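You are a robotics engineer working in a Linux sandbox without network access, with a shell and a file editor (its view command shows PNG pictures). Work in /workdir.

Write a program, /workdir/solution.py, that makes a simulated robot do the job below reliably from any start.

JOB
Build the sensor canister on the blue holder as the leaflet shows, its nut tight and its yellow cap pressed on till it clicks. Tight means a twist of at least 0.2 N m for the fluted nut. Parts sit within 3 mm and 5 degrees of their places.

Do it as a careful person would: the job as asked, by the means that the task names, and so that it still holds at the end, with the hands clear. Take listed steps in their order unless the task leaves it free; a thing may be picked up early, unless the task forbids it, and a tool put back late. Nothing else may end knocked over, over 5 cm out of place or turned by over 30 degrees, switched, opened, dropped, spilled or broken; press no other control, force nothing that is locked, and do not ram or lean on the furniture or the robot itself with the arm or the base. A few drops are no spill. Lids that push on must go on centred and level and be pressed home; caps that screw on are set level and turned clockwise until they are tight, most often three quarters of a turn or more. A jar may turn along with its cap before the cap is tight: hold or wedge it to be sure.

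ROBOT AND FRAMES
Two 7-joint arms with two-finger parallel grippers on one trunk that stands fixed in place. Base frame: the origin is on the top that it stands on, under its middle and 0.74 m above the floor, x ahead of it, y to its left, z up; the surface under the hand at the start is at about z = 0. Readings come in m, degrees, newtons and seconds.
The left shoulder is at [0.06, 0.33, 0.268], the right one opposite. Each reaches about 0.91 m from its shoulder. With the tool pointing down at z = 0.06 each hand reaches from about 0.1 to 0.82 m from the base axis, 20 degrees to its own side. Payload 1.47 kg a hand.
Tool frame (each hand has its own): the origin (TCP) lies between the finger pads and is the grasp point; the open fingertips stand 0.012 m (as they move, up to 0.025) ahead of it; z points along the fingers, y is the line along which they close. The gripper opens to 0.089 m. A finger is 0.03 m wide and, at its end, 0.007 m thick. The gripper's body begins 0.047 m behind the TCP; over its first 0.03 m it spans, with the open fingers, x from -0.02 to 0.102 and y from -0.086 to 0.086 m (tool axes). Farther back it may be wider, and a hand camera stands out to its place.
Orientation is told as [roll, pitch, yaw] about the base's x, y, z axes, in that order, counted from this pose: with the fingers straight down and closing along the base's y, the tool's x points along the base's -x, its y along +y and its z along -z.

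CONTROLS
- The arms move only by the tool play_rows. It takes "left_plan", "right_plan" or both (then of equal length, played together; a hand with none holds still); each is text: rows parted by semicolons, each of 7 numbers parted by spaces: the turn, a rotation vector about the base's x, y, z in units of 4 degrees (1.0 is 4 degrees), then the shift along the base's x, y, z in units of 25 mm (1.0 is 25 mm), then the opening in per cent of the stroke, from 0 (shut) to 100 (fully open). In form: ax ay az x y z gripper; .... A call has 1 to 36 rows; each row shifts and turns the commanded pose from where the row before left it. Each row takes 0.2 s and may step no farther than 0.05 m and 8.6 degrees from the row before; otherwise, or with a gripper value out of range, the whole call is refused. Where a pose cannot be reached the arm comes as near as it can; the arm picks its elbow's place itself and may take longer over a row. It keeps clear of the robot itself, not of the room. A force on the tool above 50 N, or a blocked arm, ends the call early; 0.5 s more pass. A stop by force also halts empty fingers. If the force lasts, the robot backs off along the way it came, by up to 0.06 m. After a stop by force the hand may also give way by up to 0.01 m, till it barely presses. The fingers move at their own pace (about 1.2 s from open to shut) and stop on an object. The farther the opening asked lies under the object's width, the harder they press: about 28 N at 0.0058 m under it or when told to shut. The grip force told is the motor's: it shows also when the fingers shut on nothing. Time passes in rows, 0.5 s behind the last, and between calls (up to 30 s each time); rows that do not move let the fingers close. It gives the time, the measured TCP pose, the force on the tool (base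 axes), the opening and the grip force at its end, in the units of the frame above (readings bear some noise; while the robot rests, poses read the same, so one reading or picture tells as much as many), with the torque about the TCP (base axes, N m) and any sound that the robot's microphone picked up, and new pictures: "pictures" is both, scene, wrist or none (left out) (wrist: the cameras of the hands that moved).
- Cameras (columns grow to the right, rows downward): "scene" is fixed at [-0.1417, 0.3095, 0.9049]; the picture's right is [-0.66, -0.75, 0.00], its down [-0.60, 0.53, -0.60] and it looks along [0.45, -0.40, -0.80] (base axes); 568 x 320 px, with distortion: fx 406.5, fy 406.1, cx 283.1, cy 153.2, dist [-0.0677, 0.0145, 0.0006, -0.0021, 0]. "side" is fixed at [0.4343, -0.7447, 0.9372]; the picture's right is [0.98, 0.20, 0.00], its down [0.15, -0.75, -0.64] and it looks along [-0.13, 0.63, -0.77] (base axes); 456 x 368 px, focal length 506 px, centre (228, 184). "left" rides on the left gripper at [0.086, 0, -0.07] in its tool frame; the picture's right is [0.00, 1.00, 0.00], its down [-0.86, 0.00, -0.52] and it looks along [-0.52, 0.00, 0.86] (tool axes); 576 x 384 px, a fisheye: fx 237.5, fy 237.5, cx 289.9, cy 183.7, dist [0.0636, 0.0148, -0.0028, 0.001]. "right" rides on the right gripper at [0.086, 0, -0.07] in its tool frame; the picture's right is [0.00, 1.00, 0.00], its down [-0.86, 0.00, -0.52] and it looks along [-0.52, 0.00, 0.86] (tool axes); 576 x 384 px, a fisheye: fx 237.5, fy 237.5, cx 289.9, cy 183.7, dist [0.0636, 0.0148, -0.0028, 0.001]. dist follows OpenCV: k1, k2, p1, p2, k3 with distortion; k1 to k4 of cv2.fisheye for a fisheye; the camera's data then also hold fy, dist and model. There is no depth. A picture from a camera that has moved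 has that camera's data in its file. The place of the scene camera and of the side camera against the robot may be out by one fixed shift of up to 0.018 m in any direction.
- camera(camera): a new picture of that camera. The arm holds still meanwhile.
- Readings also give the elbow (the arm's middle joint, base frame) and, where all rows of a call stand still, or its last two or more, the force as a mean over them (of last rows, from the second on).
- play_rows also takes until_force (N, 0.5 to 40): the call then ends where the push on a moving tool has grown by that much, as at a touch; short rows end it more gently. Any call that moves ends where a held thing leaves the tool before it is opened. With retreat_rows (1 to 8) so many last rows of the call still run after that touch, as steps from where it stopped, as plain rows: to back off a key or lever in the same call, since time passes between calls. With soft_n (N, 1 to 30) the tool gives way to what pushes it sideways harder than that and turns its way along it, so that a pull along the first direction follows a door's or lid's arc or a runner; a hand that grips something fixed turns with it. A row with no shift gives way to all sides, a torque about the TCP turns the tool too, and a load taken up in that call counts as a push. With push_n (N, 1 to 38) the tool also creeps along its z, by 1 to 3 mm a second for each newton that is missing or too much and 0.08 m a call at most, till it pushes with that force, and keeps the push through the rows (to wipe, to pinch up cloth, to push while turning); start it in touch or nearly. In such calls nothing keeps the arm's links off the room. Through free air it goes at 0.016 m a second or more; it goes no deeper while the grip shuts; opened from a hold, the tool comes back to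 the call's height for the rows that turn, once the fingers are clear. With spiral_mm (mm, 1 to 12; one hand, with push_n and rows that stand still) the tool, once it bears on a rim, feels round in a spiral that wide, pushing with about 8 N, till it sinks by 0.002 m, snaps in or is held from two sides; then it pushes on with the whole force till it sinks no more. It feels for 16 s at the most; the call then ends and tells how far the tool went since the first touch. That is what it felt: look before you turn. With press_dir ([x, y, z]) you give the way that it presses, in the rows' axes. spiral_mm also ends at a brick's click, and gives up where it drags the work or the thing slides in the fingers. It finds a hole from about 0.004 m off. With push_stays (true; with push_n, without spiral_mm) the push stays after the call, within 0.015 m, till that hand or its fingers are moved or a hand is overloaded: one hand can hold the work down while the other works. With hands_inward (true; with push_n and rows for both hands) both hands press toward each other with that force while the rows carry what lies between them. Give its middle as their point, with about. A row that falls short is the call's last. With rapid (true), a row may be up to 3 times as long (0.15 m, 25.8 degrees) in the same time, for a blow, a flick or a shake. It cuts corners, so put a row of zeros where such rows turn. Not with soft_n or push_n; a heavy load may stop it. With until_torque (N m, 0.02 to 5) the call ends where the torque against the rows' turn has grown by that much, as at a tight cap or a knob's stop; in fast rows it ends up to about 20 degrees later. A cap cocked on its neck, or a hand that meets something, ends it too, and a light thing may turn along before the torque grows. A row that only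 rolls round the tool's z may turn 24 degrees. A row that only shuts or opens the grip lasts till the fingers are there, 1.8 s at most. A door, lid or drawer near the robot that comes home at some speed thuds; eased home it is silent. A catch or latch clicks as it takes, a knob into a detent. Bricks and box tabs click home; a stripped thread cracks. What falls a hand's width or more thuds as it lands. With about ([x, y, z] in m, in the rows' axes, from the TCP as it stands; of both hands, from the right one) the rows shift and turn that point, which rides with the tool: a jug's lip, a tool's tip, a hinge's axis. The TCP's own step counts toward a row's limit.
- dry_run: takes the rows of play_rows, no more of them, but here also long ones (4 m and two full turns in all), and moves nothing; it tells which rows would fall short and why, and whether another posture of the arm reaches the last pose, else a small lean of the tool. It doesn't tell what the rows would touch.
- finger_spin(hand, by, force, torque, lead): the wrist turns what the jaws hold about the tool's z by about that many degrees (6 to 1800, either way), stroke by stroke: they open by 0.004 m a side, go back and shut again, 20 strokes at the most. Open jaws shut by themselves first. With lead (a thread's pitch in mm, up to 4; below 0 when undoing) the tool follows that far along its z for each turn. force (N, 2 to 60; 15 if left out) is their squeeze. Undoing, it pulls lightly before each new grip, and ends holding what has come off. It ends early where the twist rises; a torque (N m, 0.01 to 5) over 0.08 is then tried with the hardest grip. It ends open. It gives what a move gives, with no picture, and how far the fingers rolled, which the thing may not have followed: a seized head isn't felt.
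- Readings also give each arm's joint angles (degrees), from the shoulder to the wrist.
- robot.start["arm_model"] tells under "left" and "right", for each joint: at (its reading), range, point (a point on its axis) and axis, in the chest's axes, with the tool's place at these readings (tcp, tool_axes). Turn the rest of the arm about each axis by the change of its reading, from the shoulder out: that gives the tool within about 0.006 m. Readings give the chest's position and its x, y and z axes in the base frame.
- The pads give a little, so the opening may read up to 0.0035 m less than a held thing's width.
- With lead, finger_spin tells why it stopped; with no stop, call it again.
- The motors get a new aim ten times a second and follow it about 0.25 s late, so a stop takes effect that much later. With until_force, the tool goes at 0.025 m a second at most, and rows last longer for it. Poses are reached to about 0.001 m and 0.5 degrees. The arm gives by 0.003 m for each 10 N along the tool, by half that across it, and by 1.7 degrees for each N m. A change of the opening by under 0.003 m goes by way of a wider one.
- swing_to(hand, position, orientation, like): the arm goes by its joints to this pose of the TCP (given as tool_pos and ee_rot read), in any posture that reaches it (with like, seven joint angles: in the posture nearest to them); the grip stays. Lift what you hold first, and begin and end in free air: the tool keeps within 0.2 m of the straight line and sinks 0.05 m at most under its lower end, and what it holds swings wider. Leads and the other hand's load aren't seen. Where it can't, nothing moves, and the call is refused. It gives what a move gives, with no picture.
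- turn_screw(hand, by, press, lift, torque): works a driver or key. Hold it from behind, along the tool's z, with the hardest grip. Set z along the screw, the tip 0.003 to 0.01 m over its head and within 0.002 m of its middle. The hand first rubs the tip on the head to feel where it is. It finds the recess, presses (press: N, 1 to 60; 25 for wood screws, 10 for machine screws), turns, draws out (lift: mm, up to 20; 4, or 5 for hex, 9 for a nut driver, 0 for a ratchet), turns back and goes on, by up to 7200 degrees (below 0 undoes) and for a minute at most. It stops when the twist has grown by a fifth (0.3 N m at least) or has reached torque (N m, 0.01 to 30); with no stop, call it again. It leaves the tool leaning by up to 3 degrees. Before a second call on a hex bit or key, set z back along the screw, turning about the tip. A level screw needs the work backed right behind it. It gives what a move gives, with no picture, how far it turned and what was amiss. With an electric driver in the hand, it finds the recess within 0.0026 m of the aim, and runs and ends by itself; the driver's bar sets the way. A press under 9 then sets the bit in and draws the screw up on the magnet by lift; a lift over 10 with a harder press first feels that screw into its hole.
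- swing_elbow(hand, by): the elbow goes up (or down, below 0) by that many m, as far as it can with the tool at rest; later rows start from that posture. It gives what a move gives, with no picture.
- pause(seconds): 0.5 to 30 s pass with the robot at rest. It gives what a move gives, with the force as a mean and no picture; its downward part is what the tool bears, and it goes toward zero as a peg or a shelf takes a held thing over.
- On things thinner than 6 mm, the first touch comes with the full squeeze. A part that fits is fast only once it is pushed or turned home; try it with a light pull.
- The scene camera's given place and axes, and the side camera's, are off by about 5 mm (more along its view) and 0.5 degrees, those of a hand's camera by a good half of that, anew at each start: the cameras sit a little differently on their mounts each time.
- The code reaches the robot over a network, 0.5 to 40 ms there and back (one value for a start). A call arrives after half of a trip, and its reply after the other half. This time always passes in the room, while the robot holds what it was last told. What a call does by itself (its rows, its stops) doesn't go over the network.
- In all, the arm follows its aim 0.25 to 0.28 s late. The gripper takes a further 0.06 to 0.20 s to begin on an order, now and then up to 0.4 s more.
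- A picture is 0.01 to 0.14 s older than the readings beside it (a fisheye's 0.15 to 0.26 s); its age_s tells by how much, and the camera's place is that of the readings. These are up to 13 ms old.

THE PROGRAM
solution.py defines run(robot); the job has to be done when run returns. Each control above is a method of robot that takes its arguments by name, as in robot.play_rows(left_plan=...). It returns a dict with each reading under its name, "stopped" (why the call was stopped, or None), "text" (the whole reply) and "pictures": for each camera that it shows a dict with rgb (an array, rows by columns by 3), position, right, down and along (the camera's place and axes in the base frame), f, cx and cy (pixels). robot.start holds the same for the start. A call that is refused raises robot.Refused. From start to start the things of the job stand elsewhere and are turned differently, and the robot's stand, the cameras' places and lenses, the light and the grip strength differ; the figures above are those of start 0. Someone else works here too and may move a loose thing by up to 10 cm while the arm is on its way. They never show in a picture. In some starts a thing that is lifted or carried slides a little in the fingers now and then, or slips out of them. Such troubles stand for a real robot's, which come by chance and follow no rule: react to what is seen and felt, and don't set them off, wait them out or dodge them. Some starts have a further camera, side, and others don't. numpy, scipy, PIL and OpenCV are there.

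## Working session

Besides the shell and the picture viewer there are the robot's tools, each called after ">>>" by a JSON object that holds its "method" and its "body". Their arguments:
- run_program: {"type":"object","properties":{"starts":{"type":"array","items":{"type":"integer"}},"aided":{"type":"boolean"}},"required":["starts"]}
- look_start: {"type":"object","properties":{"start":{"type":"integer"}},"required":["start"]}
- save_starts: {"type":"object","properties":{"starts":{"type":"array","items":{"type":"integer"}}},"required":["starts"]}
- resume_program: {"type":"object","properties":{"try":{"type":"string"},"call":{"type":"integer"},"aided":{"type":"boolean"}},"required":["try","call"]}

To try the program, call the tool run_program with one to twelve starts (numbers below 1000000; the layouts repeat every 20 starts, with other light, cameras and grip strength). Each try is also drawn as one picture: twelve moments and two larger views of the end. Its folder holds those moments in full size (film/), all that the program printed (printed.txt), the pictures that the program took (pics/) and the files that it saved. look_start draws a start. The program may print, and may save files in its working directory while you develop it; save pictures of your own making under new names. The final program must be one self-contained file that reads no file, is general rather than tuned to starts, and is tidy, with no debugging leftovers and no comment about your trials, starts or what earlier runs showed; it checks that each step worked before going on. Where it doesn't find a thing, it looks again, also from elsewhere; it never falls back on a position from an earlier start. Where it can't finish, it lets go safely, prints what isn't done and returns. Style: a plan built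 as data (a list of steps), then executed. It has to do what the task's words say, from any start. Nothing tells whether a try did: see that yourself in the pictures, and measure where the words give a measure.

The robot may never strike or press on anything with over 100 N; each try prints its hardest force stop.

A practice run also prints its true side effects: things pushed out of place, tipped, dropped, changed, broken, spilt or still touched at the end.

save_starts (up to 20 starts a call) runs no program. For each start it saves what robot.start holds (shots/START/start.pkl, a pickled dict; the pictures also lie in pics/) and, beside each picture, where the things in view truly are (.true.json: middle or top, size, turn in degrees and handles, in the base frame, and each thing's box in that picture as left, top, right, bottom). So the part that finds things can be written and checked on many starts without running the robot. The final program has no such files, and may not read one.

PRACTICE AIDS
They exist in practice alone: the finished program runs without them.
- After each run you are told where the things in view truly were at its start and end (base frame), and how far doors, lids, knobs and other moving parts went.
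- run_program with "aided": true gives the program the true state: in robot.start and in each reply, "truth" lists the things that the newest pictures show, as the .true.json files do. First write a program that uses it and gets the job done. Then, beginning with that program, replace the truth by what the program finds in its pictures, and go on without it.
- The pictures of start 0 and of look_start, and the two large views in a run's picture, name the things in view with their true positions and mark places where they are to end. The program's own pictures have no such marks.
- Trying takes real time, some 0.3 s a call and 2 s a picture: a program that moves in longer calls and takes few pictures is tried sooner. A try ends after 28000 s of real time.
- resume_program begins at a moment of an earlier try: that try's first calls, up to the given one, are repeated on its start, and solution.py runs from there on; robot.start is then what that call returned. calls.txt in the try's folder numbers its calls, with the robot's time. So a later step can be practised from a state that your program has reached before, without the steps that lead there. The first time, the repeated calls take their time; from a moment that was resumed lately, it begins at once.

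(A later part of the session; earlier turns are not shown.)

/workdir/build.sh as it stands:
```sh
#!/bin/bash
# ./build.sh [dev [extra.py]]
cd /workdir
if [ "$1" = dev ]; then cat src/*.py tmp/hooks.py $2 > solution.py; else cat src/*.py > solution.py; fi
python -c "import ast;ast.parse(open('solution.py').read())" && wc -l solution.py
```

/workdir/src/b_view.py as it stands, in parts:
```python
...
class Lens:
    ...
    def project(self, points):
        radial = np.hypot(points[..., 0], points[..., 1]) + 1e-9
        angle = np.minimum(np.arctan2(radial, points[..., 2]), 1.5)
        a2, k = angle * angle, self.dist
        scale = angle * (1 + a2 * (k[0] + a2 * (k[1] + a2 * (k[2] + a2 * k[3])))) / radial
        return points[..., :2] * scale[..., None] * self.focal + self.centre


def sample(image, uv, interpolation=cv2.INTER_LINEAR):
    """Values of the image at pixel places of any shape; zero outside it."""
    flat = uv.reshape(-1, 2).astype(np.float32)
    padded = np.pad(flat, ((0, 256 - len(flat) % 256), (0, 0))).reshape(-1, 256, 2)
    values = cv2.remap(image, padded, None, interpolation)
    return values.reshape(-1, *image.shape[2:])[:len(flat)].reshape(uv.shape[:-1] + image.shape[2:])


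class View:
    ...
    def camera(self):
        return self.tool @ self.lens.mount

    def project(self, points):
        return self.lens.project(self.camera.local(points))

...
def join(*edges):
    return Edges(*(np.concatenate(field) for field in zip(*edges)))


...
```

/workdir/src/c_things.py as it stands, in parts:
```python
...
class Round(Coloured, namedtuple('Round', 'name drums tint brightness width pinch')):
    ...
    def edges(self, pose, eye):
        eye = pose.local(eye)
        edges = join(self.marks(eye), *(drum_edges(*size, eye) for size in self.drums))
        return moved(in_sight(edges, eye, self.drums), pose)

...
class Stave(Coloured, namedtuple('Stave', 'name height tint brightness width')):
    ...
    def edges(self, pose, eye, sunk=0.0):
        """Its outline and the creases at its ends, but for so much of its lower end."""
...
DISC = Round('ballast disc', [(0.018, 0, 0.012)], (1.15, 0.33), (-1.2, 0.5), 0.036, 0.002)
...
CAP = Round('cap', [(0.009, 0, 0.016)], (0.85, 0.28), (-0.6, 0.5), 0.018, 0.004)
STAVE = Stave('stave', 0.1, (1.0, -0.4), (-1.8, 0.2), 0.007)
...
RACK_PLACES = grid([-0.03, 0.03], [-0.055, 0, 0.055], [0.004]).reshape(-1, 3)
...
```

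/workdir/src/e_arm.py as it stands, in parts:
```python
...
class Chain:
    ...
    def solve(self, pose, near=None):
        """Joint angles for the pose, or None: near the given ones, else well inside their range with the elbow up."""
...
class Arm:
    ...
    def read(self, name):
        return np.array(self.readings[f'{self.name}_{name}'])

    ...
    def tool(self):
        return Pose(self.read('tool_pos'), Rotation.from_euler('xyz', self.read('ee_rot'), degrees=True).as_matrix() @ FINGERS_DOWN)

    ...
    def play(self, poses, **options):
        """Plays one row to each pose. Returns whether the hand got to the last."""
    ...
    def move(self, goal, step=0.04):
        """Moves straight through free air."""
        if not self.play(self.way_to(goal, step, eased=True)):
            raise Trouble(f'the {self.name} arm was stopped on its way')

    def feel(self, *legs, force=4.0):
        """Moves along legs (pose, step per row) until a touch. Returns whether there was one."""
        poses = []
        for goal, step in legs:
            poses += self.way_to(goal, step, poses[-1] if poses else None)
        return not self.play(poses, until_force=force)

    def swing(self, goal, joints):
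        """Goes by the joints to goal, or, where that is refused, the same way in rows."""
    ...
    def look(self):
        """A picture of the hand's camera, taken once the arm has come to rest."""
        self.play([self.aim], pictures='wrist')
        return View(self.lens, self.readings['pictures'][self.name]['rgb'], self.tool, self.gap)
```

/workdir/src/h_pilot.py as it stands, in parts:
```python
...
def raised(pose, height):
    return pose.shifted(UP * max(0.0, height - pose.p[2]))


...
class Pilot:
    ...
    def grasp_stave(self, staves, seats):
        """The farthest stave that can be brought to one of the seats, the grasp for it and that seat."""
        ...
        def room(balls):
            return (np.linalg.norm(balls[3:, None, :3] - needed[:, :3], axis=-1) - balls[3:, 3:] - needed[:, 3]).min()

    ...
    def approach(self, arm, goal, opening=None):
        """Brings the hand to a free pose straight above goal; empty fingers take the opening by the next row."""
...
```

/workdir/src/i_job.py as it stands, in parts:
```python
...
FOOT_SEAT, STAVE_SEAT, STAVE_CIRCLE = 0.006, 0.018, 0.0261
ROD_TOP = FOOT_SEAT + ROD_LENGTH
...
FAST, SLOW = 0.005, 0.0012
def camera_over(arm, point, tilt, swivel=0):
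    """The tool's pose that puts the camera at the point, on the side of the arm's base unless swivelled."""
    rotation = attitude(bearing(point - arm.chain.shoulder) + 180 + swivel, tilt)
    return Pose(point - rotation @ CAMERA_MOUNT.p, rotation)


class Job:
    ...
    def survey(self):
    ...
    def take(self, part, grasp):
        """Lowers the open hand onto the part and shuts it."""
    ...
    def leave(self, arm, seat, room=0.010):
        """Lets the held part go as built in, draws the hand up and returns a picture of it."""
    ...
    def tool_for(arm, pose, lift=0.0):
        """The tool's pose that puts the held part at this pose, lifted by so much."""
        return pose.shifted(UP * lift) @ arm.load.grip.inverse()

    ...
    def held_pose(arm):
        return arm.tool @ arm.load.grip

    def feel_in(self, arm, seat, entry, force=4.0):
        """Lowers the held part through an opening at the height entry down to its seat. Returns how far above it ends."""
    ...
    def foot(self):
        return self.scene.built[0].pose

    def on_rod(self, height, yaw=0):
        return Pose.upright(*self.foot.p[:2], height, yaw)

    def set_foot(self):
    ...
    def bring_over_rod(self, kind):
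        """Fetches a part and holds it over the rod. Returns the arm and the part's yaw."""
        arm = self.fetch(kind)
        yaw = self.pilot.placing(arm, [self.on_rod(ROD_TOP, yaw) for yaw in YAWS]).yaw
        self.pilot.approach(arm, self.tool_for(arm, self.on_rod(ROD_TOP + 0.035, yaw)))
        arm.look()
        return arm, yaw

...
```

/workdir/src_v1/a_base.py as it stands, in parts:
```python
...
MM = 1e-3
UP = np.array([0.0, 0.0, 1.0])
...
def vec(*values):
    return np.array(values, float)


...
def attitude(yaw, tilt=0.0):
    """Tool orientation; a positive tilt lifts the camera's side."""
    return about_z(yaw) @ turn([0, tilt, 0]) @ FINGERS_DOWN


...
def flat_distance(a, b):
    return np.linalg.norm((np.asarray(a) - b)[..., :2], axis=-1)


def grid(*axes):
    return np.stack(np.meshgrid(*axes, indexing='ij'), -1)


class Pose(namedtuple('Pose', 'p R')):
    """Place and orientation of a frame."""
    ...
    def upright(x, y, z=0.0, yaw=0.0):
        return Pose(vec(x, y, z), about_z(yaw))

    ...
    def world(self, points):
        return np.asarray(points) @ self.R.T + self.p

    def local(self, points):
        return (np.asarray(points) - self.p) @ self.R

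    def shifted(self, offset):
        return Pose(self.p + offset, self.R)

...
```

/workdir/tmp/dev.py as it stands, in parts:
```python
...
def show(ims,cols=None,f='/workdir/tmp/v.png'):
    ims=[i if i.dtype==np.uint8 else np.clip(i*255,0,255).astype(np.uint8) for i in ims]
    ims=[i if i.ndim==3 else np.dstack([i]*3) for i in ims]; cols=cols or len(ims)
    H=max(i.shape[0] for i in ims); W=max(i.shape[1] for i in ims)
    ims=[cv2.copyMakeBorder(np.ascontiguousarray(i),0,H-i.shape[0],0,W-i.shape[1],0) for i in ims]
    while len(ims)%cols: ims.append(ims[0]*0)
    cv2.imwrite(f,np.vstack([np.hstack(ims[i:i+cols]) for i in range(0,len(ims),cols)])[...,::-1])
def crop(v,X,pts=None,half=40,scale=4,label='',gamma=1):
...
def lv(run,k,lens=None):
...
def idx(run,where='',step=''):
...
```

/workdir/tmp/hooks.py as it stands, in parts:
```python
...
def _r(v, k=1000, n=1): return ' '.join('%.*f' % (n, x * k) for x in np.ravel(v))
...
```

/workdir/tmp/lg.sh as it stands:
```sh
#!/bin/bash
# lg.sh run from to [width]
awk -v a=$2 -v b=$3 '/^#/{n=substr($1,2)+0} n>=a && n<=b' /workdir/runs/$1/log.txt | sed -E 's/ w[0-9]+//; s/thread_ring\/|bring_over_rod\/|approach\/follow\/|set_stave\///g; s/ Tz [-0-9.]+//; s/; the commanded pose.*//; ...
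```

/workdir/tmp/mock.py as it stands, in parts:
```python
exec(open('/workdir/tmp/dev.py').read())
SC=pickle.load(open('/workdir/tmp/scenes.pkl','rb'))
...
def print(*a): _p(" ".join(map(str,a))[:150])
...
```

View /workdir/tmp/v.png

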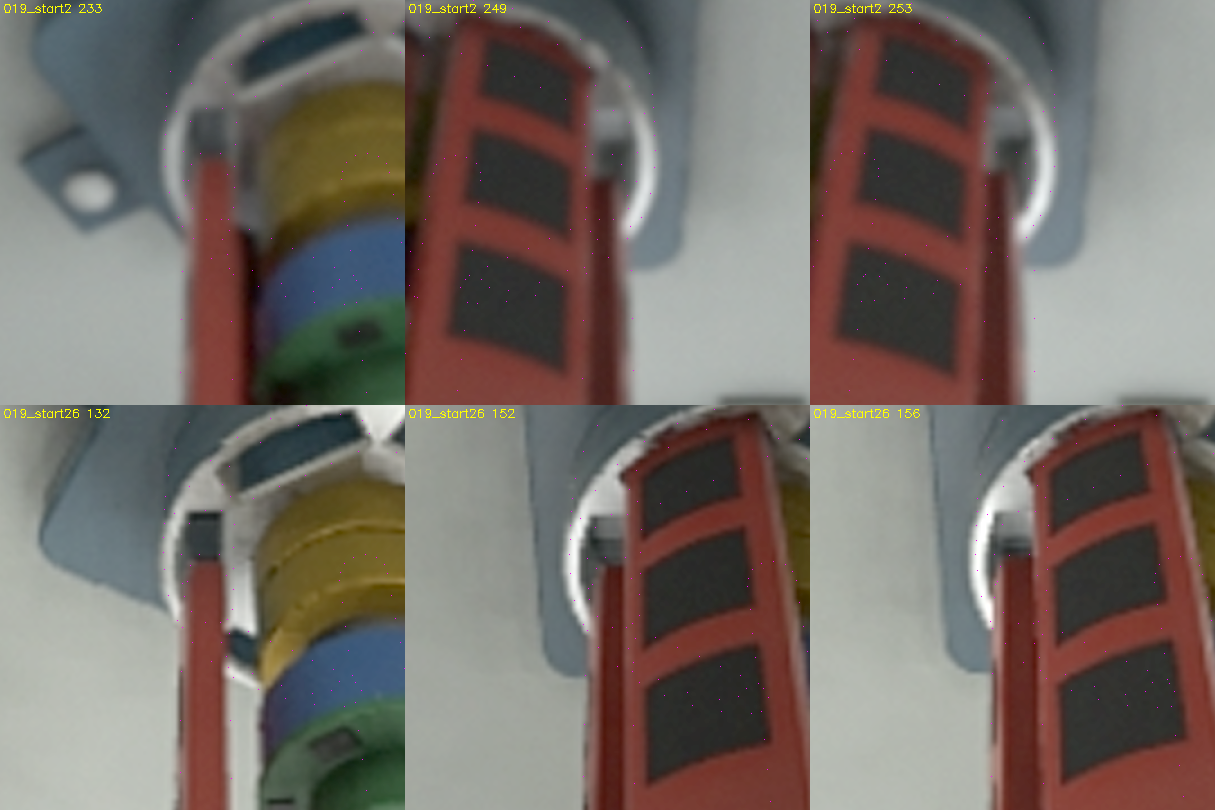

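```bash
cd /workdir
cat > tmp/probe1.py <<'E'

def run(robot):
    job = Job(robot); L, R = job.arms
    t = camera_over(L, vec(0.3, 0.3, 0.45), 0); L.swing(t, L.chain.solve(t))
    for yaw, tilt in ((150, -30), (270, -30), (210, 0)):
        goal = Pose(vec(0.3, -0.05, 0.25), attitude(yaw, tilt)); R.swing(raised(goal, 0.33), R.chain.solve(raised(goal, 0.33)))
        for mode in ('plain', 'plain', 'comp', 'still'):
            R.move(raised(goal, 0.3)); R.move(goal); out = []; bias = np.zeros(3)
            for k in range(1, 7):
                target = goal.shifted(-UP * 0.004 * k * (mode != 'still'))
                if mode != 'plain': bias = (R.tool.p - R.aim.p)
                R.feel((target.shifted(-bias), SLOW)); out.append(_r((R.tool.p - target.p)))
            print(yaw, mode, ' | '.join(out))
E
./build.sh dev tmp/probe1.py
```

```text
1582 solution.py
```

>>> {"method": "run_program", "body": {"starts": [0], "aided": true}}

```text
start 0: the program ran to its end; ended at 119 s after 100 calls; force stops 0; side effects: none; picture: runs/020_start0/film.png
truly, at the start (base frame, m): canister foot middle [0.249, 0.117, 0.079], turned -76.0 degrees; ballast disc middle [0.44, -0.097, 0.006], turned -13.0 degrees; ballast disc middle [0.373, 0.219, 0.006], turned 161.0 degrees; nylon spacer middle [0.302, -0.057, 0.005], turned 74.0 degrees; ring battery middle [0.353, 0.287, 0.007], turned 125.0 degrees; logger board middle [0.469, -0.036, 0.006], turned 18.0 degrees; force stave middle [0.392, -0.2, 0.054], turned -90.0 degrees; force stave middle [0.392, -0.255, 0.054], turned -90.0 degrees; force stave middle [0.392, -0.31, 0.054], turned -90.0 degrees; force stave middle [0.452, -0.2, 0.054], turned -90.0 degrees; force stave middle [0.452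, -0.255, 0.054], turned -90.0 degrees; force stave middle [0.452, -0.31, 0.054], turned -90.0 degrees; canister lid middle [0.275, -0.156, 0.012], turned 41.0 degrees; fluted nut middle [0.295, 0.027, 0.008], turned 121.0 degrees; marker cap middle [0.22, -0.243, 0.008], turned -171.0 degrees; thread cap middle [0.307, -0.703, 0.112], turned -90.0 degrees
truly, at the end (base frame, m): canister foot middle [0.249, 0.117, 0.079], turned -76.0 degrees; ballast disc middle [0.44, -0.097, 0.006], turned -13.0 degrees; ballast disc middle [0.373, 0.219, 0.006], turned 161.0 degrees; nylon spacer middle [0.302, -0.057, 0.005], turned 74.0 degrees; ring battery middle [0.353, 0.287, 0.007], turned 125.0 degrees; logger board middle [0.469, -0.036, 0.006], turned 18.0 degrees; force stave middle [0.392, -0.2, 0.054], turned -90.0 degrees; force stave middle [0.392, -0.255, 0.054], turned -90.0 degrees; force stave middle [0.392, -0.31, 0.054], turned -90.0 degrees; force stave middle [0.452, -0.2, 0.054], turned -90.0 degrees; force stave middle [0.452, -0.255, 0.054], turned -90.0 degrees; force stave middle [0.452, -0.31, 0.054], turned -90.0 degrees; canister lid middle [0.275, -0.156, 0.012], turned 41.0 degrees; fluted nut middle [0.295, 0.027, 0.008], turned 121.0 degrees; marker cap middle [0.22, -0.243, 0.008], turned -171.0 degrees; leaflet middle [0.617, -0.153, 0.133], turned -91.0 degrees
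150 plain 0.3 0.5 0.1 | 0.2 0.2 0.0 | 0.3 0.2 -0.4 | 0.0 -0.2 -0.6 | 0.0 -0.4 -0.2 | 0.3 -0.1 0.0
150 plain -0.4 -0.3 0.4 | 0.0 -0.3 -0.2 | 0.3 0.0 0.4 | 0.1 -0.1 -0.4 | 0.6 -0.2 0.1 | -0.1 0.3 0.1
150 comp 0.7 -0.4 0.9 | 0.1 0.3 -0.5 | 0.3 0.4 0.2 | -0.1 -0.2 -0.1 | -0.5 0.8 -1.1 | 0.3 -0.1 0.7
150 still 0.1 -0.6 0.0 | 0.2 -0.5 0.0 | 0.1 -0.5 0.0 | -1.0 0.1 0.1 | 0.8 0.1 -0.1 | -0.9 0.1 -0.2
270 plain 0.4 0.3 -0.2 | 0.1 -0.1 -0.6 | 0.1 0.2 -0.1 | 0.0 0.1 0.1 | -0.1 0.1 -0.3 | 0.7 -0.4 0.2
270 plain 0.0 0.4 0.1 | 0.1 0.4 -0.4 | 0.0 0.3 0.2 | -0.1 0.5 0.4 | 0.4 -0.3 -0.5 | 0.6 0.0 -0.2
270 comp -0.2 -1.0 -0.4 | 0.4 -0.3 0.2 | 0.0 0.5 -0.7 | -0.7 0.0 0.3 | 0.4 -1.0 -0.4 | 0.2 0.4 -0.1
270 still -0.2 -0.2 -0.3 | -0.1 -0.2 -0.3 | -0.3 -0.1 0.4 | 0.4 0.6 -0.3 | -0.4 -0.2 0.7 | -0.3 -0.2 0.5
210 plain -0.2 -0.3 0.3 | -0.6 0.3 -0.6 | 0.4 -0.1 0.0 | 0.0 -0.2 -0.1 | -0.1 -0.1 0.0 | -0.2 0.0 -0.1
210 plain -0.3 0.0 0.3 | 0.5 0.5 -0.7 | -0.2 0.1 -0.3 | -0.3 0.1 0.0 | 0.0 0.2 0.4 | -0.4 0.1 0.4
210 comp -1.3 -0.7 0.1 | 0.1 0.6 -0.7 | 0.8 -0.1 0.0 | -0.8 -0.3 0.1 | -0.5 0.1 0.7 | 0.3 0.3 -0.4
210 still 0.2 0.1 0.1 | 0.1 0.1 0.1 | 0.1 0.1 0.1 | -0.1 0.2 -1.0 | 0.8 -0.5 0.0 | 0.0 0.2 -0.1
```

```bash
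cd /workdir; cat > tmp/probe1.py <<'E'

def run(robot):
    job = Job(robot); job.survey(); job.set_foot()
    def spiral(arm, mode, radius):
        t0, z0 = arm.readings['t'], arm.tool.p[2]
        if mode == 'own':
            a = np.arange(1, 25) * np.pi / 4
            r = radius * np.minimum(np.arange(1, 25) / 16, 1) * np.minimum((24 - np.arange(1, 25)) / 2, 1)
            arm.play([arm.aim.shifted(vec(q * np.cos(b), q * np.sin(b), 0)) for q, b in zip(r, a)], push_n=2.5, press_dir=[0, 0, -1])
        else:
            arm.play([arm.aim] * 2, push_n=3, spiral_mm=radius * 1000 + 1, press_dir=[0, 0, -1])
        arm.aim = arm.tool
        return f"{mode} t {arm.readings['t'] - t0:.1f} sank {(z0 - arm.tool.p[2]) * 1000:.1f}"
    arm, yaw = job.bring_over_rod(DISC)
    for mode in ('in', 'own'):
        for off in ((3, 0), (0, -2.5), (-1.7, 0)):
            at = job.tool_for(arm, job.on_rod(ROD_TOP, yaw).shifted(vec(*off, 0) * MM))
            arm.move(at.shifted(UP * 0.008)); hit = arm.feel((at.shifted(-UP * 0.005), SLOW), force=3)
            print('ring', off, hit, '%.1f' % ((job.held_pose(arm).p[2] - ROD_TOP) * 1000), hit and spiral(arm, mode, 0.004), _r((job.held_pose(arm).p - job.foot.p)[:2]))
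            arm.move(raised(arm.aim, at.p[2] + 0.02), 0.02); arm.look()
    entry = job.tool_for(arm, job.on_rod(ROD_TOP, yaw)); arm.move(entry.shifted(UP * 0.008)); arm.feel((entry.shifted(-UP * 0.06), FAST)); job.leave(arm, job.on_rod(0.034))
    slots = [job.foot @ Pose.upright(0, 0, STAVE_SEAT - FOOT_SEAT, yaw) @ Pose.upright(0.026, 0) for yaw in range(0, 360, 60)]
    stave, grasp, seat = job.pilot.grasp_stave([p for p in job.scene.loose if p.kind is STAVE], slots); arm = grasp.arm
    job.pilot.approach(arm, grasp.tool, grasp.opening); arm.move(grasp.tool.shifted(UP * 0.025)); job.take(stave, grasp)
    job.pilot.approach(arm, job.tool_for(arm, seat)); arm.look()
    for mode in ('own', 'in'):
        for off in ((0, 0), (-1.2, 0), (1.2, 0), (0, 1.5), (0, -1.5), (-2, 0), (2, 1)):
            aim = seat @ Pose.upright(*(vec(*off) * MM))
            arm.move(job.tool_for(arm, aim, 0.024), 0.02); h = job.feel_in(arm, aim, 0.034, 3)
            print('stave', off, '%.1f' % (h * 1000), h > 0.005 and spiral(arm, mode, 0.002), _r(seat.local(job.held_pose(arm).p)))
            arm.move(raised(arm.aim, job.tool_for(arm, aim, 0.03).p[2]), 0.02); arm.look()
E
./build.sh dev tmp/probe1.py
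```

```text
1600 solution.py
```

>>> {"method": "run_program", "body": {"starts": [4], "aided": true}}

```text
start 4: the program ran to its end; ended at 332 s after 156 calls; force stops 0; side effects: can stave is still touched; picture: runs/021_start4/film.png
truly, at the start (base frame, m): canister foot middle [0.384, 0.285, 0.079], turned -74.0 degrees; ballast disc middle [0.094, 0.117, 0.006], turned 170.0 degrees; ballast disc middle [0.367, 0.068, 0.006], turned -42.0 degrees; nylon spacer middle [0.357, 0.134, 0.005], turned 160.0 degrees; ring battery middle [0.26, -0.077, 0.007], turned -148.0 degrees; logger board middle [0.22, 0.021, 0.006], turned 33.0 degrees; force stave middle [0.392, -0.2, 0.054], turned -90.0 degrees; force stave middle [0.392, -0.255, 0.054], turned -90.0 degrees; force stave middle [0.392, -0.31, 0.054], turned -90.0 degrees; force stave middle [0.452, -0.2, 0.054], turned -90.0 degrees; force stave middle [0.452, -0.255, 0.054], turned -90.0 degrees; force stave middle [0.452, -0.31, 0.054], turned -90.0 degrees; canister lid middle [0.436, -0.05, 0.012], turned 66.0 degrees; fluted nut middle [0.342, -0.158, 0.008], turned 136.0 degrees; marker cap middle [0.324, -0.342, 0.008], turned 147.0 degrees; leaflet middle [0.619, -0.111, 0.133], turned -91.0 degrees
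truly, at the end (base frame, m): canister foot middle [0.357, -0.05, 0.085], turned -88.0 degrees; ballast disc middle [0.094, 0.117, 0.006], turned 170.0 degrees; ballast disc middle [0.357, -0.05, 0.04], turned -39.0 degrees; nylon spacer middle [0.357, 0.134, 0.005], turned 160.0 degrees; ring battery middle [0.26, -0.077, 0.007], turned -148.0 degrees; logger board middle [0.22, 0.021, 0.006], turned 33.0 degrees; force stave middle [0.392, -0.2, 0.054], turned -90.0 degrees; force stave middle [0.392, -0.255, 0.054], turned -90.0 degrees; force stave middle [0.392, -0.31, 0.054], turned -90.0 degrees; force stave middle [0.342, -0.028, 0.098], turned -148.0 degrees; force stave middle [0.452, -0.255, 0.054], turned -90.0 degrees; force stave middle [0.452, -0.31, 0.054], turned -90.0 degrees; canister lid middle [0.436, -0.05, 0.012], turned 66.0 degrees; fluted nut middle [0.342, -0.158, 0.008], turned 136.0 degrees; marker cap middle [0.324, -0.342, 0.008], turned 147.0 degrees; leaflet middle [0.619, -0.111, 0.133], turned -91.0 degrees
ring (3, 0) True -0.3 in t 10.0 sank 48.2 2.5 1.6
ring (0, -2.5) True -0.0 in t 12.2 sank 46.9 0.9 -0.4
ring (-1.7, 0) False -5.6 False -1.7 0.0
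ring (3, 0) True -0.1 own t 5.4 sank 12.7 3.1 -1.1
ring (0, -2.5) True -0.2 own t 5.3 sank 14.6 0.5 -1.5
ring (-1.7, 0) True -0.2 own t 5.3 sank 13.8 -1.6 -0.6
stave (0, 0) 14.4 own t 5.3 sank 11.6 0.3 0.5 2.8
stave (-1.2, 0) 15.3 own t 5.3 sank 9.1 -1.4 -0.1 6.2
stave (1.2, 0) 15.8 own t 5.3 sank 10.3 0.6 -0.2 5.5
stave (0, 1.5) 14.9 own t 5.3 sank 12.3 -0.2 1.7 2.6
stave (0, -1.5) 15.8 own t 5.4 sank 0.2 -0.4 -2.5 15.6
stave (-2, 0) 15.1 own t 5.3 sank 5.0 -1.3 0.3 10.1
stave (2, 1) 16.0 own t 5.4 sank 3.3 1.6 0.8 12.7
stave (0, 0) 14.1 in t 5.8 sank 14.2 -0.0 0.5 -0.1
stave (-1.2, 0) 14.3 in t 5.2 sank 14.4 -0.0 0.4 -0.1
stave (1.2, 0) 0.0 False 1.5 0.3 0.0
stave (0, 1.5) 14.8 in t 6.3 sank 14.8 0.7 0.6 0.0
stave (0, -1.5) 15.8 in t 6.5 sank 15.8 0.8 0.4 0.1
stave (-2, 0) 15.9 in t 6.2 sank 16.0 0.8 0.4 -0.1
stave (2, 1) -0.1 False 1.4 1.2 -0.1
```

```bash
cd /workdir; grep "spiral" runs/021_start4/log.txt | sed -n '1p;2p;12p;13p' | cut -d' ' -f5,18-21,33- | cut -c1-420; grep held runs/021_start4/log.txt | cut -d' ' -f5,6,10-14 | tr '\n' ';'; echo; tmp/lg.sh 019_start13 186 192 230; grep -n "missed" -B7 runs/019_start13/log.txt | cut -c1-250 | sed -E 's/ w[0-9]+//; s/press_cap\/bring_over_rod\///';  grep "stops so far" runs/019_start13/log.txt | head -1 | cut -c1-400
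```

```text
spiral F -0.4 0.0 -1.1 -127 the left tool went since the first touch: [-0.0005, 0.0012, -0.0484]
spiral F 0.3 -0.2 -1.0 -126 the left tool went since the first touch: [0.0005, 0.0027, -0.0469]
spiral F -0.1 0.0 0.3 54
spiral F 0.7 0.5 0.3 54 the left tool went since the first touch: [-0.0014, -0.0009, -0.014] stopped in row 2 (left hand): it sank and bears again, or is held from two sides; the commanded pose is now the measured one
canister foot -0.4 0.6 -0.6 tilt 0;ballast disc 0.4 -0.1 0.2 tilt 0;ballast disc 0.4 -0.5 -0.6 tilt 0;ballast disc -0.1 -0.1 -0.1 tilt 0;ballast disc 0.5 0.1 -0.5 tilt 0;ballast disc -0.0 0.4 0.2 tilt 1;ballast disc 0.2 -0.3 -0.7 tilt 0;ballast disc 0.3 -0.1 -0.4 tilt 0;force stave -0.2 0.5 -0.1 tilt 0;force stave 0.7 0.1 -0.2 tilt 0;force stave 0.9 -0.8 -0.4 tilt 1;force stave 0.7 0.2 0.1 tilt 1;force stave 0.8 0.5 -0.7 tilt 1;force stave 1.0 0.2 -0.7 tilt 1;force stave 0.4 0.0 0.0 tilt 1;force stave 0.6 0.5 -0.9 tilt 1;spiral p err -0.1 -1.3 -14.2 |;force stave 0.2 0.7 -0.0 tilt 1;spiral p err -0.1 0.0 -14.4 |;force stave 0.7 -0.5 -1.0 tilt 1;force stave 0.8 0.4 -0.4 tilt 1;spiral p err 0.3 2.0 -14.8 |;force stave 0.5 0.2 -1.2 tilt 1;spiral p err -0.6 -0.2 -15.8 |;force stave 1.4 0.0 -0.9 tilt 0;spiral p err -0.4 0.8 -16.0 |;force stave 1.3 0.3 -0.6 tilt 1;force stave 0.5 0.8 -0.6 tilt 1;
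#186 t342.1 r feel_in/feel p 283.2 -94.3 132.7 err 0.7 0.6 5.2 | -0.0 -0.1 -0.0 F 0.3 0.0 0.6 gap 7.1 J 55 0 3 133 -16 73 -24 stopped in row 17 (right hand): TOUCH
#187 t343.1 r leave/release/set_fingers p 283.2 -94.4 132.6 err 0.0 -0.1 -0.1 | -0.0 0.1 -0.0 F -0.3 0.2 -0.6 gap 12.0 J 55 0 3 133 -16 73 -24
#188 t344.4 r leave/move p 281.9 -94.2 220.4 err -1.3 0.1 0.4 | -0.0 0.1 -0.0 F 0.2 0.4 0.8 gap 12.0 J 54 -7 4 126 -15 87 -28
#189 t345.2 r leave p 282.2 -94.1 221.1 err -1.0 0.2 1.1 | -0.0 0.1 -0.0 F -0.1 0.4 -0.7 gap 12.0 J 54 -7 4 126 -15 87 -28
== set stave 6, pads outward cpu 42
#190 t347.3 l approach p 480.2 329.3 299.7 err -0.0 -0.6 -0.3 | 0.0 0.1 -0.2 F -0.1 0.1 0.1 gap 17.6 J 1 -11 -1 117 -0 74 -0
!! Trouble('the left arm finds no way')
== set stave 6, pads outward cpu 43
!! Trouble('the left arm finds no way')
== set stave 6, pads outward cpu 43
!! Trouble('the left arm finds no way')
== set stave 6, pads outward cpu 44
!! Trouble('the left arm finds no way')
== put the lid on cpu 44
#191 t353.4 r set_lid/fetch/approach/make_way/follow/swing p 321.1 -400.4 299.8 err 0.3 -0.4 -0.2 | 0.0 -0.2 -0.4 F 0.0 -0.3 0.0 gap 12.0 J -15 -42 -0 140 -0 81 0
#192 t356.9 l set_lid/fetch/swing p 155.0 -142.2 220.1 err -0.7 0.3 0.1 | 0.1 -0.1 0.0 F -0.4 -0.1 0.2 gap 17.6 J 77 3 2 115 -0 62 139
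318-#260 t546.5 r fetch/move p 207.1 -394.9 66.3 err 0.1 0.2 1.0 | 0.0 0.2 0.2 F 0.0 -0.1 0.3 Tz 0.00 gap 31.9 J -26 -14 0 162 2 64 2
319-#261 t547.3 r fetch p 207.0 -394.9 66.4 err 0.0 0.2 1.1 | -0.0 0.1 0.2 F 0.3 0.3 0.8 Tz 0.02 gap 31.9 J -26 -14 0 162 2 64 2
320-    likeness fetch/sight 0.68
321-#262 t548.1 r fetch/move p 207.9 -394.3 65.2 err 0.1 1.0 -0.1 | -0.0 0.1 0.2 F -0.7 -0.1 -0.6 Tz 0.01 gap 31.9 J -26 -14 0 162 2 64 2
322-#263 t550.1 r fetch/take/feel p 207.4 -395.3 33.8 err -0.4 0.0 0.5 | -0.0 0.1 0.2 F -0.2 0.9 0.0 Tz -0.02 gap 31.9 J -26 -7 0 163 2 56 2
323-#264 t551.7 r fetch/take/set_fingers p 206.9 -394.9 34.6 err -0.9 0.4 1.3 | 0.2 0.5 0.2 F 0.1 0.6 0.8 Tz 0.00 gap 0.0 J -26 -6 0 163 2 56 2 stops so far: 1, the hardest at 50 N stopped in row 1 (right hand): the for
324-#265 t553.0 r fetch/take/set_fingers p 206.8 -394.9 34.5 err -0.1 0.0 -0.1 | 0.0 0.0 0.0 F 0.4 0.1 -0.2 Tz -0.03 gap 32.1 J -26 -6 0 163 2 56 2 stops so far: 1, the hardest at 50 N
325:!! Trouble('the fingers missed the cap')
#264 t551.7 w1133 r press_cap/bring_over_rod/fetch/take/set_fingers p 206.9 -394.9 34.6 err -0.9 0.4 1.3 | 0.2 0.5 0.2 F 0.1 0.6 0.8 Tz 0.00 gap 0.0 J -26 -6 0 163 2 56 2 stops so far: 1, the hardest at 50 N stopped in row 1 (right hand): the force on the tool passed its limit at 50 N (the readings are from after the stop); the commanded pose is now the measured one
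```

```bash
cd /workdir && grep -A200 "== put the lid" runs/019_start24/log.txt | grep -v "set_fingers\|likeness\|fetch\|held" | sed -E 's/ w[0-9]+//; s/bring_over_rod\/|approach\/follow\///g; s/ J [-0-9 ]+/ /; s/; the commanded pose.*//; s/the force on the tool changed by as much as was asked/TOUCH/' | cut -c1-240 | awk 'NR<20 || NR>27'
```

```text
== put the lid on cpu 39
#222 t388.7 r set_lid/move p 438.9 -47.1 220.2 err -0.5 0.9 0.2 | -0.1 0.2 -0.0 F -0.2 0.1 -1.3 Tz -0.03 gap 28.1 
#223 t389.7 r set_lid/swing p 359.5 -48.3 236.7 err -0.9 0.1 -0.1 | -0.0 -0.1 -0.1 F 0.2 0.5 -0.2 Tz -0.01 gap 28.1 
#224 t390.4 r set_lid/bring_over_rod p 360.2 -48.3 236.8 err -0.2 0.1 0.0 | 0.0 -0.0 -0.1 F -0.1 0.9 -0.9 Tz -0.02 gap 28.1 
#225 t393.8 r set_lid/feel p 360.3 -48.4 198.2 err -0.1 0.0 0.4 | 0.0 -0.0 -0.1 F -0.1 -0.7 -0.2 Tz -0.01 gap 28.1 
#226 t398.8 r set_lid/feel_in/feel p 361.6 -48.0 149.6 err 1.2 0.4 3.8 | 0.0 -0.0 -0.1 F -0.9 0.0 4.2 Tz -0.03 gap 28.1 
#228 t401.3 r set_lid/leave/move p 360.0 -48.7 221.7 err -0.4 -0.3 1.7 | 0.1 -0.1 -0.1 F 0.6 0.4 -0.4 Tz 0.01 gap 38.4 
#229 t402.0 r set_lid/leave p 360.3 -48.4 221.6 err -0.1 0.0 1.6 | 0.0 -0.0 -0.1 F 0.0 0.6 0.0 Tz -0.02 gap 38.4 
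== put the nut on cpu 40
#237 t415.4 r set_nut/move p 348.2 -162.6 221.0 err 0.3 1.1 1.0 | 0.0 0.0 -0.0 F -0.8 1.0 -0.1 Tz 0.02 gap 25.7 
#238 t416.5 r set_nut/swing p 362.1 -55.3 226.5 err -0.7 0.8 0.4 | 0.0 0.0 0.0 F 0.0 -0.2 -0.3 Tz -0.02 gap 25.7 
#239 t417.3 r set_nut/bring_over_rod p 363.0 -55.9 226.3 err 0.2 0.2 0.2 | 0.0 0.0 -0.1 F 0.2 0.8 -0.5 Tz 0.00 gap 25.7 
#240 t422.5 r set_nut/feel_in/feel p 362.8 -56.1 169.8 err -0.0 0.0 4.7 | 0.0 0.0 0.0 F -0.5 0.5 0.8 Tz -0.01 gap 25.7 stopped in row 23 (right hand): TOUCH
#242 t424.6 r set_nut/leave/move p 361.9 -54.6 219.1 err -0.9 1.5 -0.9 | 0.1 -0.1 0.0 F 0.9 -0.1 1.4 Tz 0.01 gap 35.4 
#243 t425.3 r set_nut/leave p 361.9 -54.6 218.8 err -0.9 1.5 -1.2 | 0.1 0.1 0.0 F 1.0 0.5 0.0 Tz -0.01 gap 35.4 
== tighten the nut cpu 41
#244 t431.1 r tighten_nut/swing p 356.9 -50.5 219.8 err -0.2 -0.1 -0.2 | 0.2 0.1 0.0 F 0.4 0.9 -0.5 Tz 0.01 gap 35.4 
#245 t432.5 r tighten_nut/move p 357.6 -49.7 193.7 err 0.5 0.7 1.2 | -0.2 0.2 -0.1 F 0.5 0.3 -0.1 Tz -0.01 gap 33.7 
#246 t434.1 r tighten_nut/feel p 356.9 -49.9 167.5 err -0.2 0.5 0.0 | -0.2 0.2 -0.1 F 0.3 0.9 0.5 Tz 0.01 gap 33.7 
#264 t478.9 r tighten_nut p 357.0 -50.0 166.3 err -0.1 0.4 -1.2 | -0.2 0.1 0.1 F -0.5 -0.1 -2.9 Tz -0.02 gap 25.6 
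#266 t484.4 r tighten_nut p 356.5 -49.9 167.3 err -0.6 0.5 -0.2 | 0.2 -0.0 0.1 F -0.4 -0.1 0.6 Tz -0.02 gap 33.6 
#268 t489.7 r tighten_nut p 357.0 -50.7 166.2 err -0.1 -0.3 -1.3 | 0.0 0.2 0.2 F 0.5 0.3 -2.0 Tz 0.01 gap 26.0 
#270 t495.3 r tighten_nut p 357.4 -50.2 168.3 err 0.3 0.2 0.8 | 0.2 0.1 0.3 F -0.3 -0.4 0.2 Tz 0.02 gap 33.9 
#272 t499.5 r tighten_nut p 356.8 -50.4 166.6 err -0.3 -0.0 -0.9 | 0.1 0.0 81.9 F -0.7 -0.7 0.1 Tz -0.06 gap 25.8 stopped in row 12 (right hand): the torque grew by the amount asked
#274 t501.2 r tighten_nut/move p 356.8 -50.0 167.9 err -0.3 0.4 0.4 | 0.1 -0.1 -0.0 F 0.2 1.0 -1.0 Tz 0.01 gap 33.5 
#275 t503.8 r tighten_nut p 356.9 -51.0 167.2 err -0.2 -0.6 -0.3 | -0.1 0.1 0.3 F -0.1 -0.1 -0.3 Tz 0.01 gap 33.5 
#276 t533.7 r tighten_nut p 356.4 -50.8 167.2 err -0.7 -0.4 -0.3 | 0.3 0.1 -40.1 F -0.3 0.5 -0.5 Tz -0.03 gap 38.7 fingers rolled: 188.0 strokes: 4 stopped: it turns too hard, or the strokes slip, at about 0.30 N m
#278 t536.1 r tighten_nut/move p 355.9 -50.6 220.2 err -0.5 0.2 0.2 | 0.0 -0.1 0.0 F 0.0 0.6 0.3 Tz -0.03 gap 37.9 
#279 t536.8 r tighten_nut p 356.0 -50.5 220.1 err -0.4 0.3 0.1 | 0.0 0.0 0.0 F 0.1 0.6 -0.6 Tz 0.04 gap 37.9 
== press the cap on cpu 42
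#309 t588.3 r press_cap/move p 328.4 -342.8 219.9 err -0.9 0.2 -0.1 | 0.1 -0.0 -0.0 F 0.2 -0.4 -0.2 Tz 0.01 gap 18.1 
#310 t590.6 r press_cap/swing p 360.0 -52.4 228.2 err -0.3 -1.1 0.1 | -0.1 -0.1 0.2 F 0.8 0.4 0.5 Tz 0.02 gap 18.1 
#311 t592.1 r press_cap/bring_over_rod p 360.4 -51.1 228.1 err 0.1 0.2 -0.0 | -0.1 -0.1 0.2 F 0.5 -1.3 0.1 Tz -0.02 gap 18.1 
#312 t598.3 r press_cap/feel p 360.9 -50.6 184.4 err 0.6 0.7 11.3 | 0.2 -0.4 0.2 F 0.3 -0.7 -1.1 Tz 0.01 gap 18.1 heard: snap stopped in row 28 (right hand): TOUCH
#314 t600.4 r press_cap/leave/move p 360.7 -50.7 220.4 err -0.2 -0.1 0.4 | -0.3 0.6 0.1 F -0.4 0.8 -1.0 Tz -0.01 gap 27.7 
#315 t601.1 r press_cap/leave p 360.8 -50.4 220.3 err -0.1 0.2 0.3 | -0.3 0.6 0.1 F 0.3 0.2 -0.6 Tz 0.01 gap 27.7 
== stand clear cpu 54
#316 t601.9 l stand_clear/move p 255.1 232.1 345.7 err -0.0 -0.3 -0.4 | -0.0 -0.1 -0.1 F 0.3 -0.3 0.1 Tz -0.03 gap 26.5 
#317 t603.1 r stand_clear/move p 359.4 -51.5 290.8 err -1.5 -0.9 0.8 | -0.1 0.2 -0.1 F -0.5 0.2 0.0 Tz 0.00 gap 27.7 
```

```bash
cd /workdir && tmp/lg.sh 019_start24 280 307 150 | grep -v "look_round" | sed -E 's/press_cap\///; s/ err.*gap/ gap/'; cat > tmp/t1.py <<'E'
exec(open('/workdir/tmp/dev.py').read())
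ims=[]
for run,st in (('019_start13','cap'),('019_start24','cap')):
  ks=idx(run,'fetch',st)
  print(ks)
  for k in ks[:4]:
    v=lv(run,k); p=[p for p in v.loose if p.kind is CAP][0].pose
    t=[t['centre'] for t in v.T if 'marker' in t['name']]
    ims.append(crop(v,p.world(UP*0.008),CAP.edges(p,v.camera.p),half=50,scale=3,label=f'{k} {np.round(p.p[:2]*1000)} {t}'))
show(ims,4)
E
python tmp/t1.py
```

```text
#280 t542.0 r fetch/swing p 328.6 -342.1 220.5 gap 37.9 J -4 -34 -0 147 2 74 11
#281 t543.7 r fetch p 328.6 -342.1 220.4 gap 32.0 J -4 -34 -0 147 2 74 11
    likeness fetch/sight 0.71
#282 t545.8 r fetch/move p 328.3 -341.9 62.9 gap 32.0 J -3 -15 -0 162 2 40 10
#283 t546.5 r fetch p 328.3 -341.8 63.0 gap 32.0 J -3 -15 -0 162 2 40 10
    likeness fetch/sight 0.27
#284 t551.3 r fetch/move p 328.3 -343.4 218.8 gap 32.0 J -4 -34 -0 148 1 74 10
#285 t552.0 r fetch/swing p 328.4 -343.4 219.6 gap 32.0 J -4 -34 -0 147 1 74 10
#286 t552.8 r fetch p 328.5 -343.3 219.6 gap 32.0 J -4 -34 -0 147 1 74 10
    likeness fetch/sight 0.73
#287 t554.8 r fetch/move p 327.9 -342.8 61.4 gap 32.0 J -3 -14 -0 162 2 40 10
#288 t555.5 r fetch p 327.8 -342.7 61.6 gap 32.0 J -3 -14 -0 162 2 40 10
    likeness fetch/sight 0.28
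#302 t578.2 r fetch/swing p 327.8 -342.7 220.2 gap 32.0 J -4 -33 -0 147 2 74 10
#303 t578.9 r fetch p 327.6 -342.5 219.9 gap 32.0 J -4 -34 -0 147 2 74 10
    likeness fetch/sight 0.71
#304 t581.0 r fetch/move p 329.8 -343.1 63.5 gap 32.0 J -4 -14 -0 162 2 41 9
#305 t581.7 r fetch p 329.9 -343.1 63.8 gap 32.0 J -4 -14 -0 162 2 41 9
    likeness fetch/sight 0.38
#306 t582.6 r fetch/move p 329.9 -343.1 63.8 gap 32.0 J -4 -14 -0 162 2 41 9
#307 t584.6 r fetch/take/feel p 328.9 -343.6 30.1 gap 32.0 J -3 -7 -0 163 3 32 9
[259, 261, 268, 270, 272]
[281, 283, 286, 288, 303, 305]
```

View /workdir/tmp/v.png

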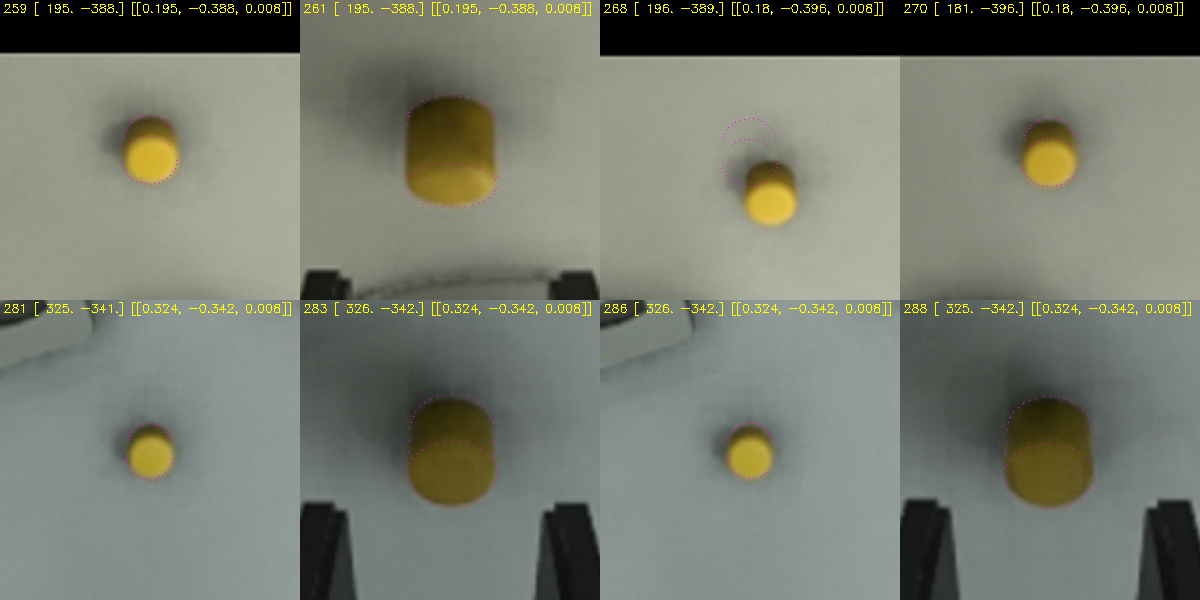

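```bash
cd /workdir
tmp/lg.sh 019_start26 113 121 130; cat > tmp/t1.py <<'E'
exec(open('/workdir/tmp/dev.py').read())
ims=[]
ks=[k for k in idx('019_start26') if 114<=k<=122]; print(ks)
for k in ks[:3]:
    v=lv('019_start26',k); ims.append(crop(v,vec(0.41,-0.13,0.02),None,half=70,scale=3,label=str(k)))
print([t for t in v.T if 'stave' in t['name']])
ks=idx('019_start24','','stave 6'); v=lv('019_start24',ks[1]); ims.append(crop(v,v.rack.world(vec(0,0,0.018)),None,half=140,scale=1.5))
def top(v,P,z,half,res=0.00025):
    g=grid(np.arange(half,-half,-res),np.arange(half,-half,-res),[z])[:,:,0]
    return np.clip(sample(v.rgb,v.project(P.world(g)),cv2.INTER_CUBIC).astype(float)*1.5,0,255).astype(np.uint8)
for k in ks[:2]:
    v=lv('019_start24',k); pl=sorted(RACK_PLACES,key=lambda p:flat_distance(v.rack.world(p),v.camera.p))
    ims.append(top(v,v.rack@Pose.upright(*pl[0][:2]),0.018,0.0525))
show(ims,3)
E
python tmp/t1.py
```

```text
#113 t224.9 l take/set_fingers p 451.3 -145.6 118.5 err -0.3 0.1 -0.7 | 0.2 -0.1 -0.0 F 1.0 -0.4 0.6 gap 6.8 J 43 24 4 111 41 28 1
   SLIP stave at 451.2 -150.1 104.1
#114 t226.7 l move p 450.9 -145.9 218.6 err -0.7 -0.2 -1.4 | 0.2 -0.2 0.0 F 0.2 0.9 -0.6 gap 0.2 J 45 15 1 107 32 40 114
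!! Slip('the stave slipped out of the fingers')
#115 t228.7 l set_fingers p 451.0 -145.9 218.4 err -0.6 -0.2 -1.6 | 0.2 -0.2 0.0 F 0.1 1.9 -0.1 gap 79.9 J 45 15 1 107 32 40 114
#116 t229.4 l  p 451.0 -145.9 218.4 err -0.6 -0.2 -1.6 | 0.2 -0.2 0.0 F -0.7 -0.6 0.1 gap 79.9 J 45 15 1 107 32 40 114
#117 t231.4 l swing p 365.3 -149.3 260.4 err 0.0 -0.4 0.4 | -0.2 0.0 -0.4 F 1.0 0.3 -0.2 gap 79.9 J 54 18 4 88 -1 73 57
#118 t232.2 l  p 365.5 -149.2 260.2 err 0.2 -0.3 0.2 | -0.1 0.0 -0.2 F -1.0 0.4 0.8 gap 79.9 J 54 18 4 88 -1 73 57
#119 t235.3 l swing p 467.4 -65.9 260.6 err -0.0 -0.2 0.6 | -0.1 0.0 0.0 F 0.2 1.3 -0.5 gap 79.9 J 40 18 5 88 -2 74 -56
#120 t236.1 l  p 467.4 -65.9 260.5 err -0.0 -0.2 0.5 | -0.1 0.0 0.0 F 0.2 0.8 -0.6 gap 79.9 J 40 18 5 88 -2 74 -56
== set stave 1, pads outward cpu 34
#121 t238.1 l approach p 467.4 -65.9 260.4 err -0.0 -0.2 0.4 | -0.1 0.0 0.0 F -0.1 0.5 -0.1 gap 18.5 J 40 18 5 88 -2 74 -56
[116, 118, 120]
[{'name': 'force stave', 'centre': [0.386, -0.15, 0.054], 'size': [0.021, 0.007, 0.1], 'yaw': -90.0, 'tilt': 8, 'foot_top_z': [0.004, 0.104]}, {'name': 'force stave', 'centre': [0.392, -0.205, 0.054], 'size': [0.021, 0.007, 0.1], 'yaw': -90.0, 'tilt': 0, 'foot_top_z': [0.004, 0.104]}, {'name': 'force stave', 'centre': [0.392, -0.26, 0.054], 'size': [0.021, 0.007, 0.1], 'yaw': -90.0, 'tilt': 0, 'foot_top_z': [0.004, 0.104]}, {'name': 'force stave', 'centre': [0.395, -0.093, 0.006], 'size': [0.021, 0.007, 0.1], 'yaw': 86.0, 'tilt': 90, 'foot_top_z': [0.0, 0.012]}, {'name': 'force stave', 'centre': [0.452, -0.205, 0.054], 'size': [0.021, 0.007, 0.1], 'yaw': -90.0, 'tilt': 0, 'foot_top_z': [0.004, 0.104]}, {'name': 'force stave', 'centre': [0.452, -0.26, 0.054], 'size': [0.021, 0.007, 0.1], 'yaw': -90.0, 'tilt': 0, 'foot_top_z': [0.004, 0.104]}]
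```

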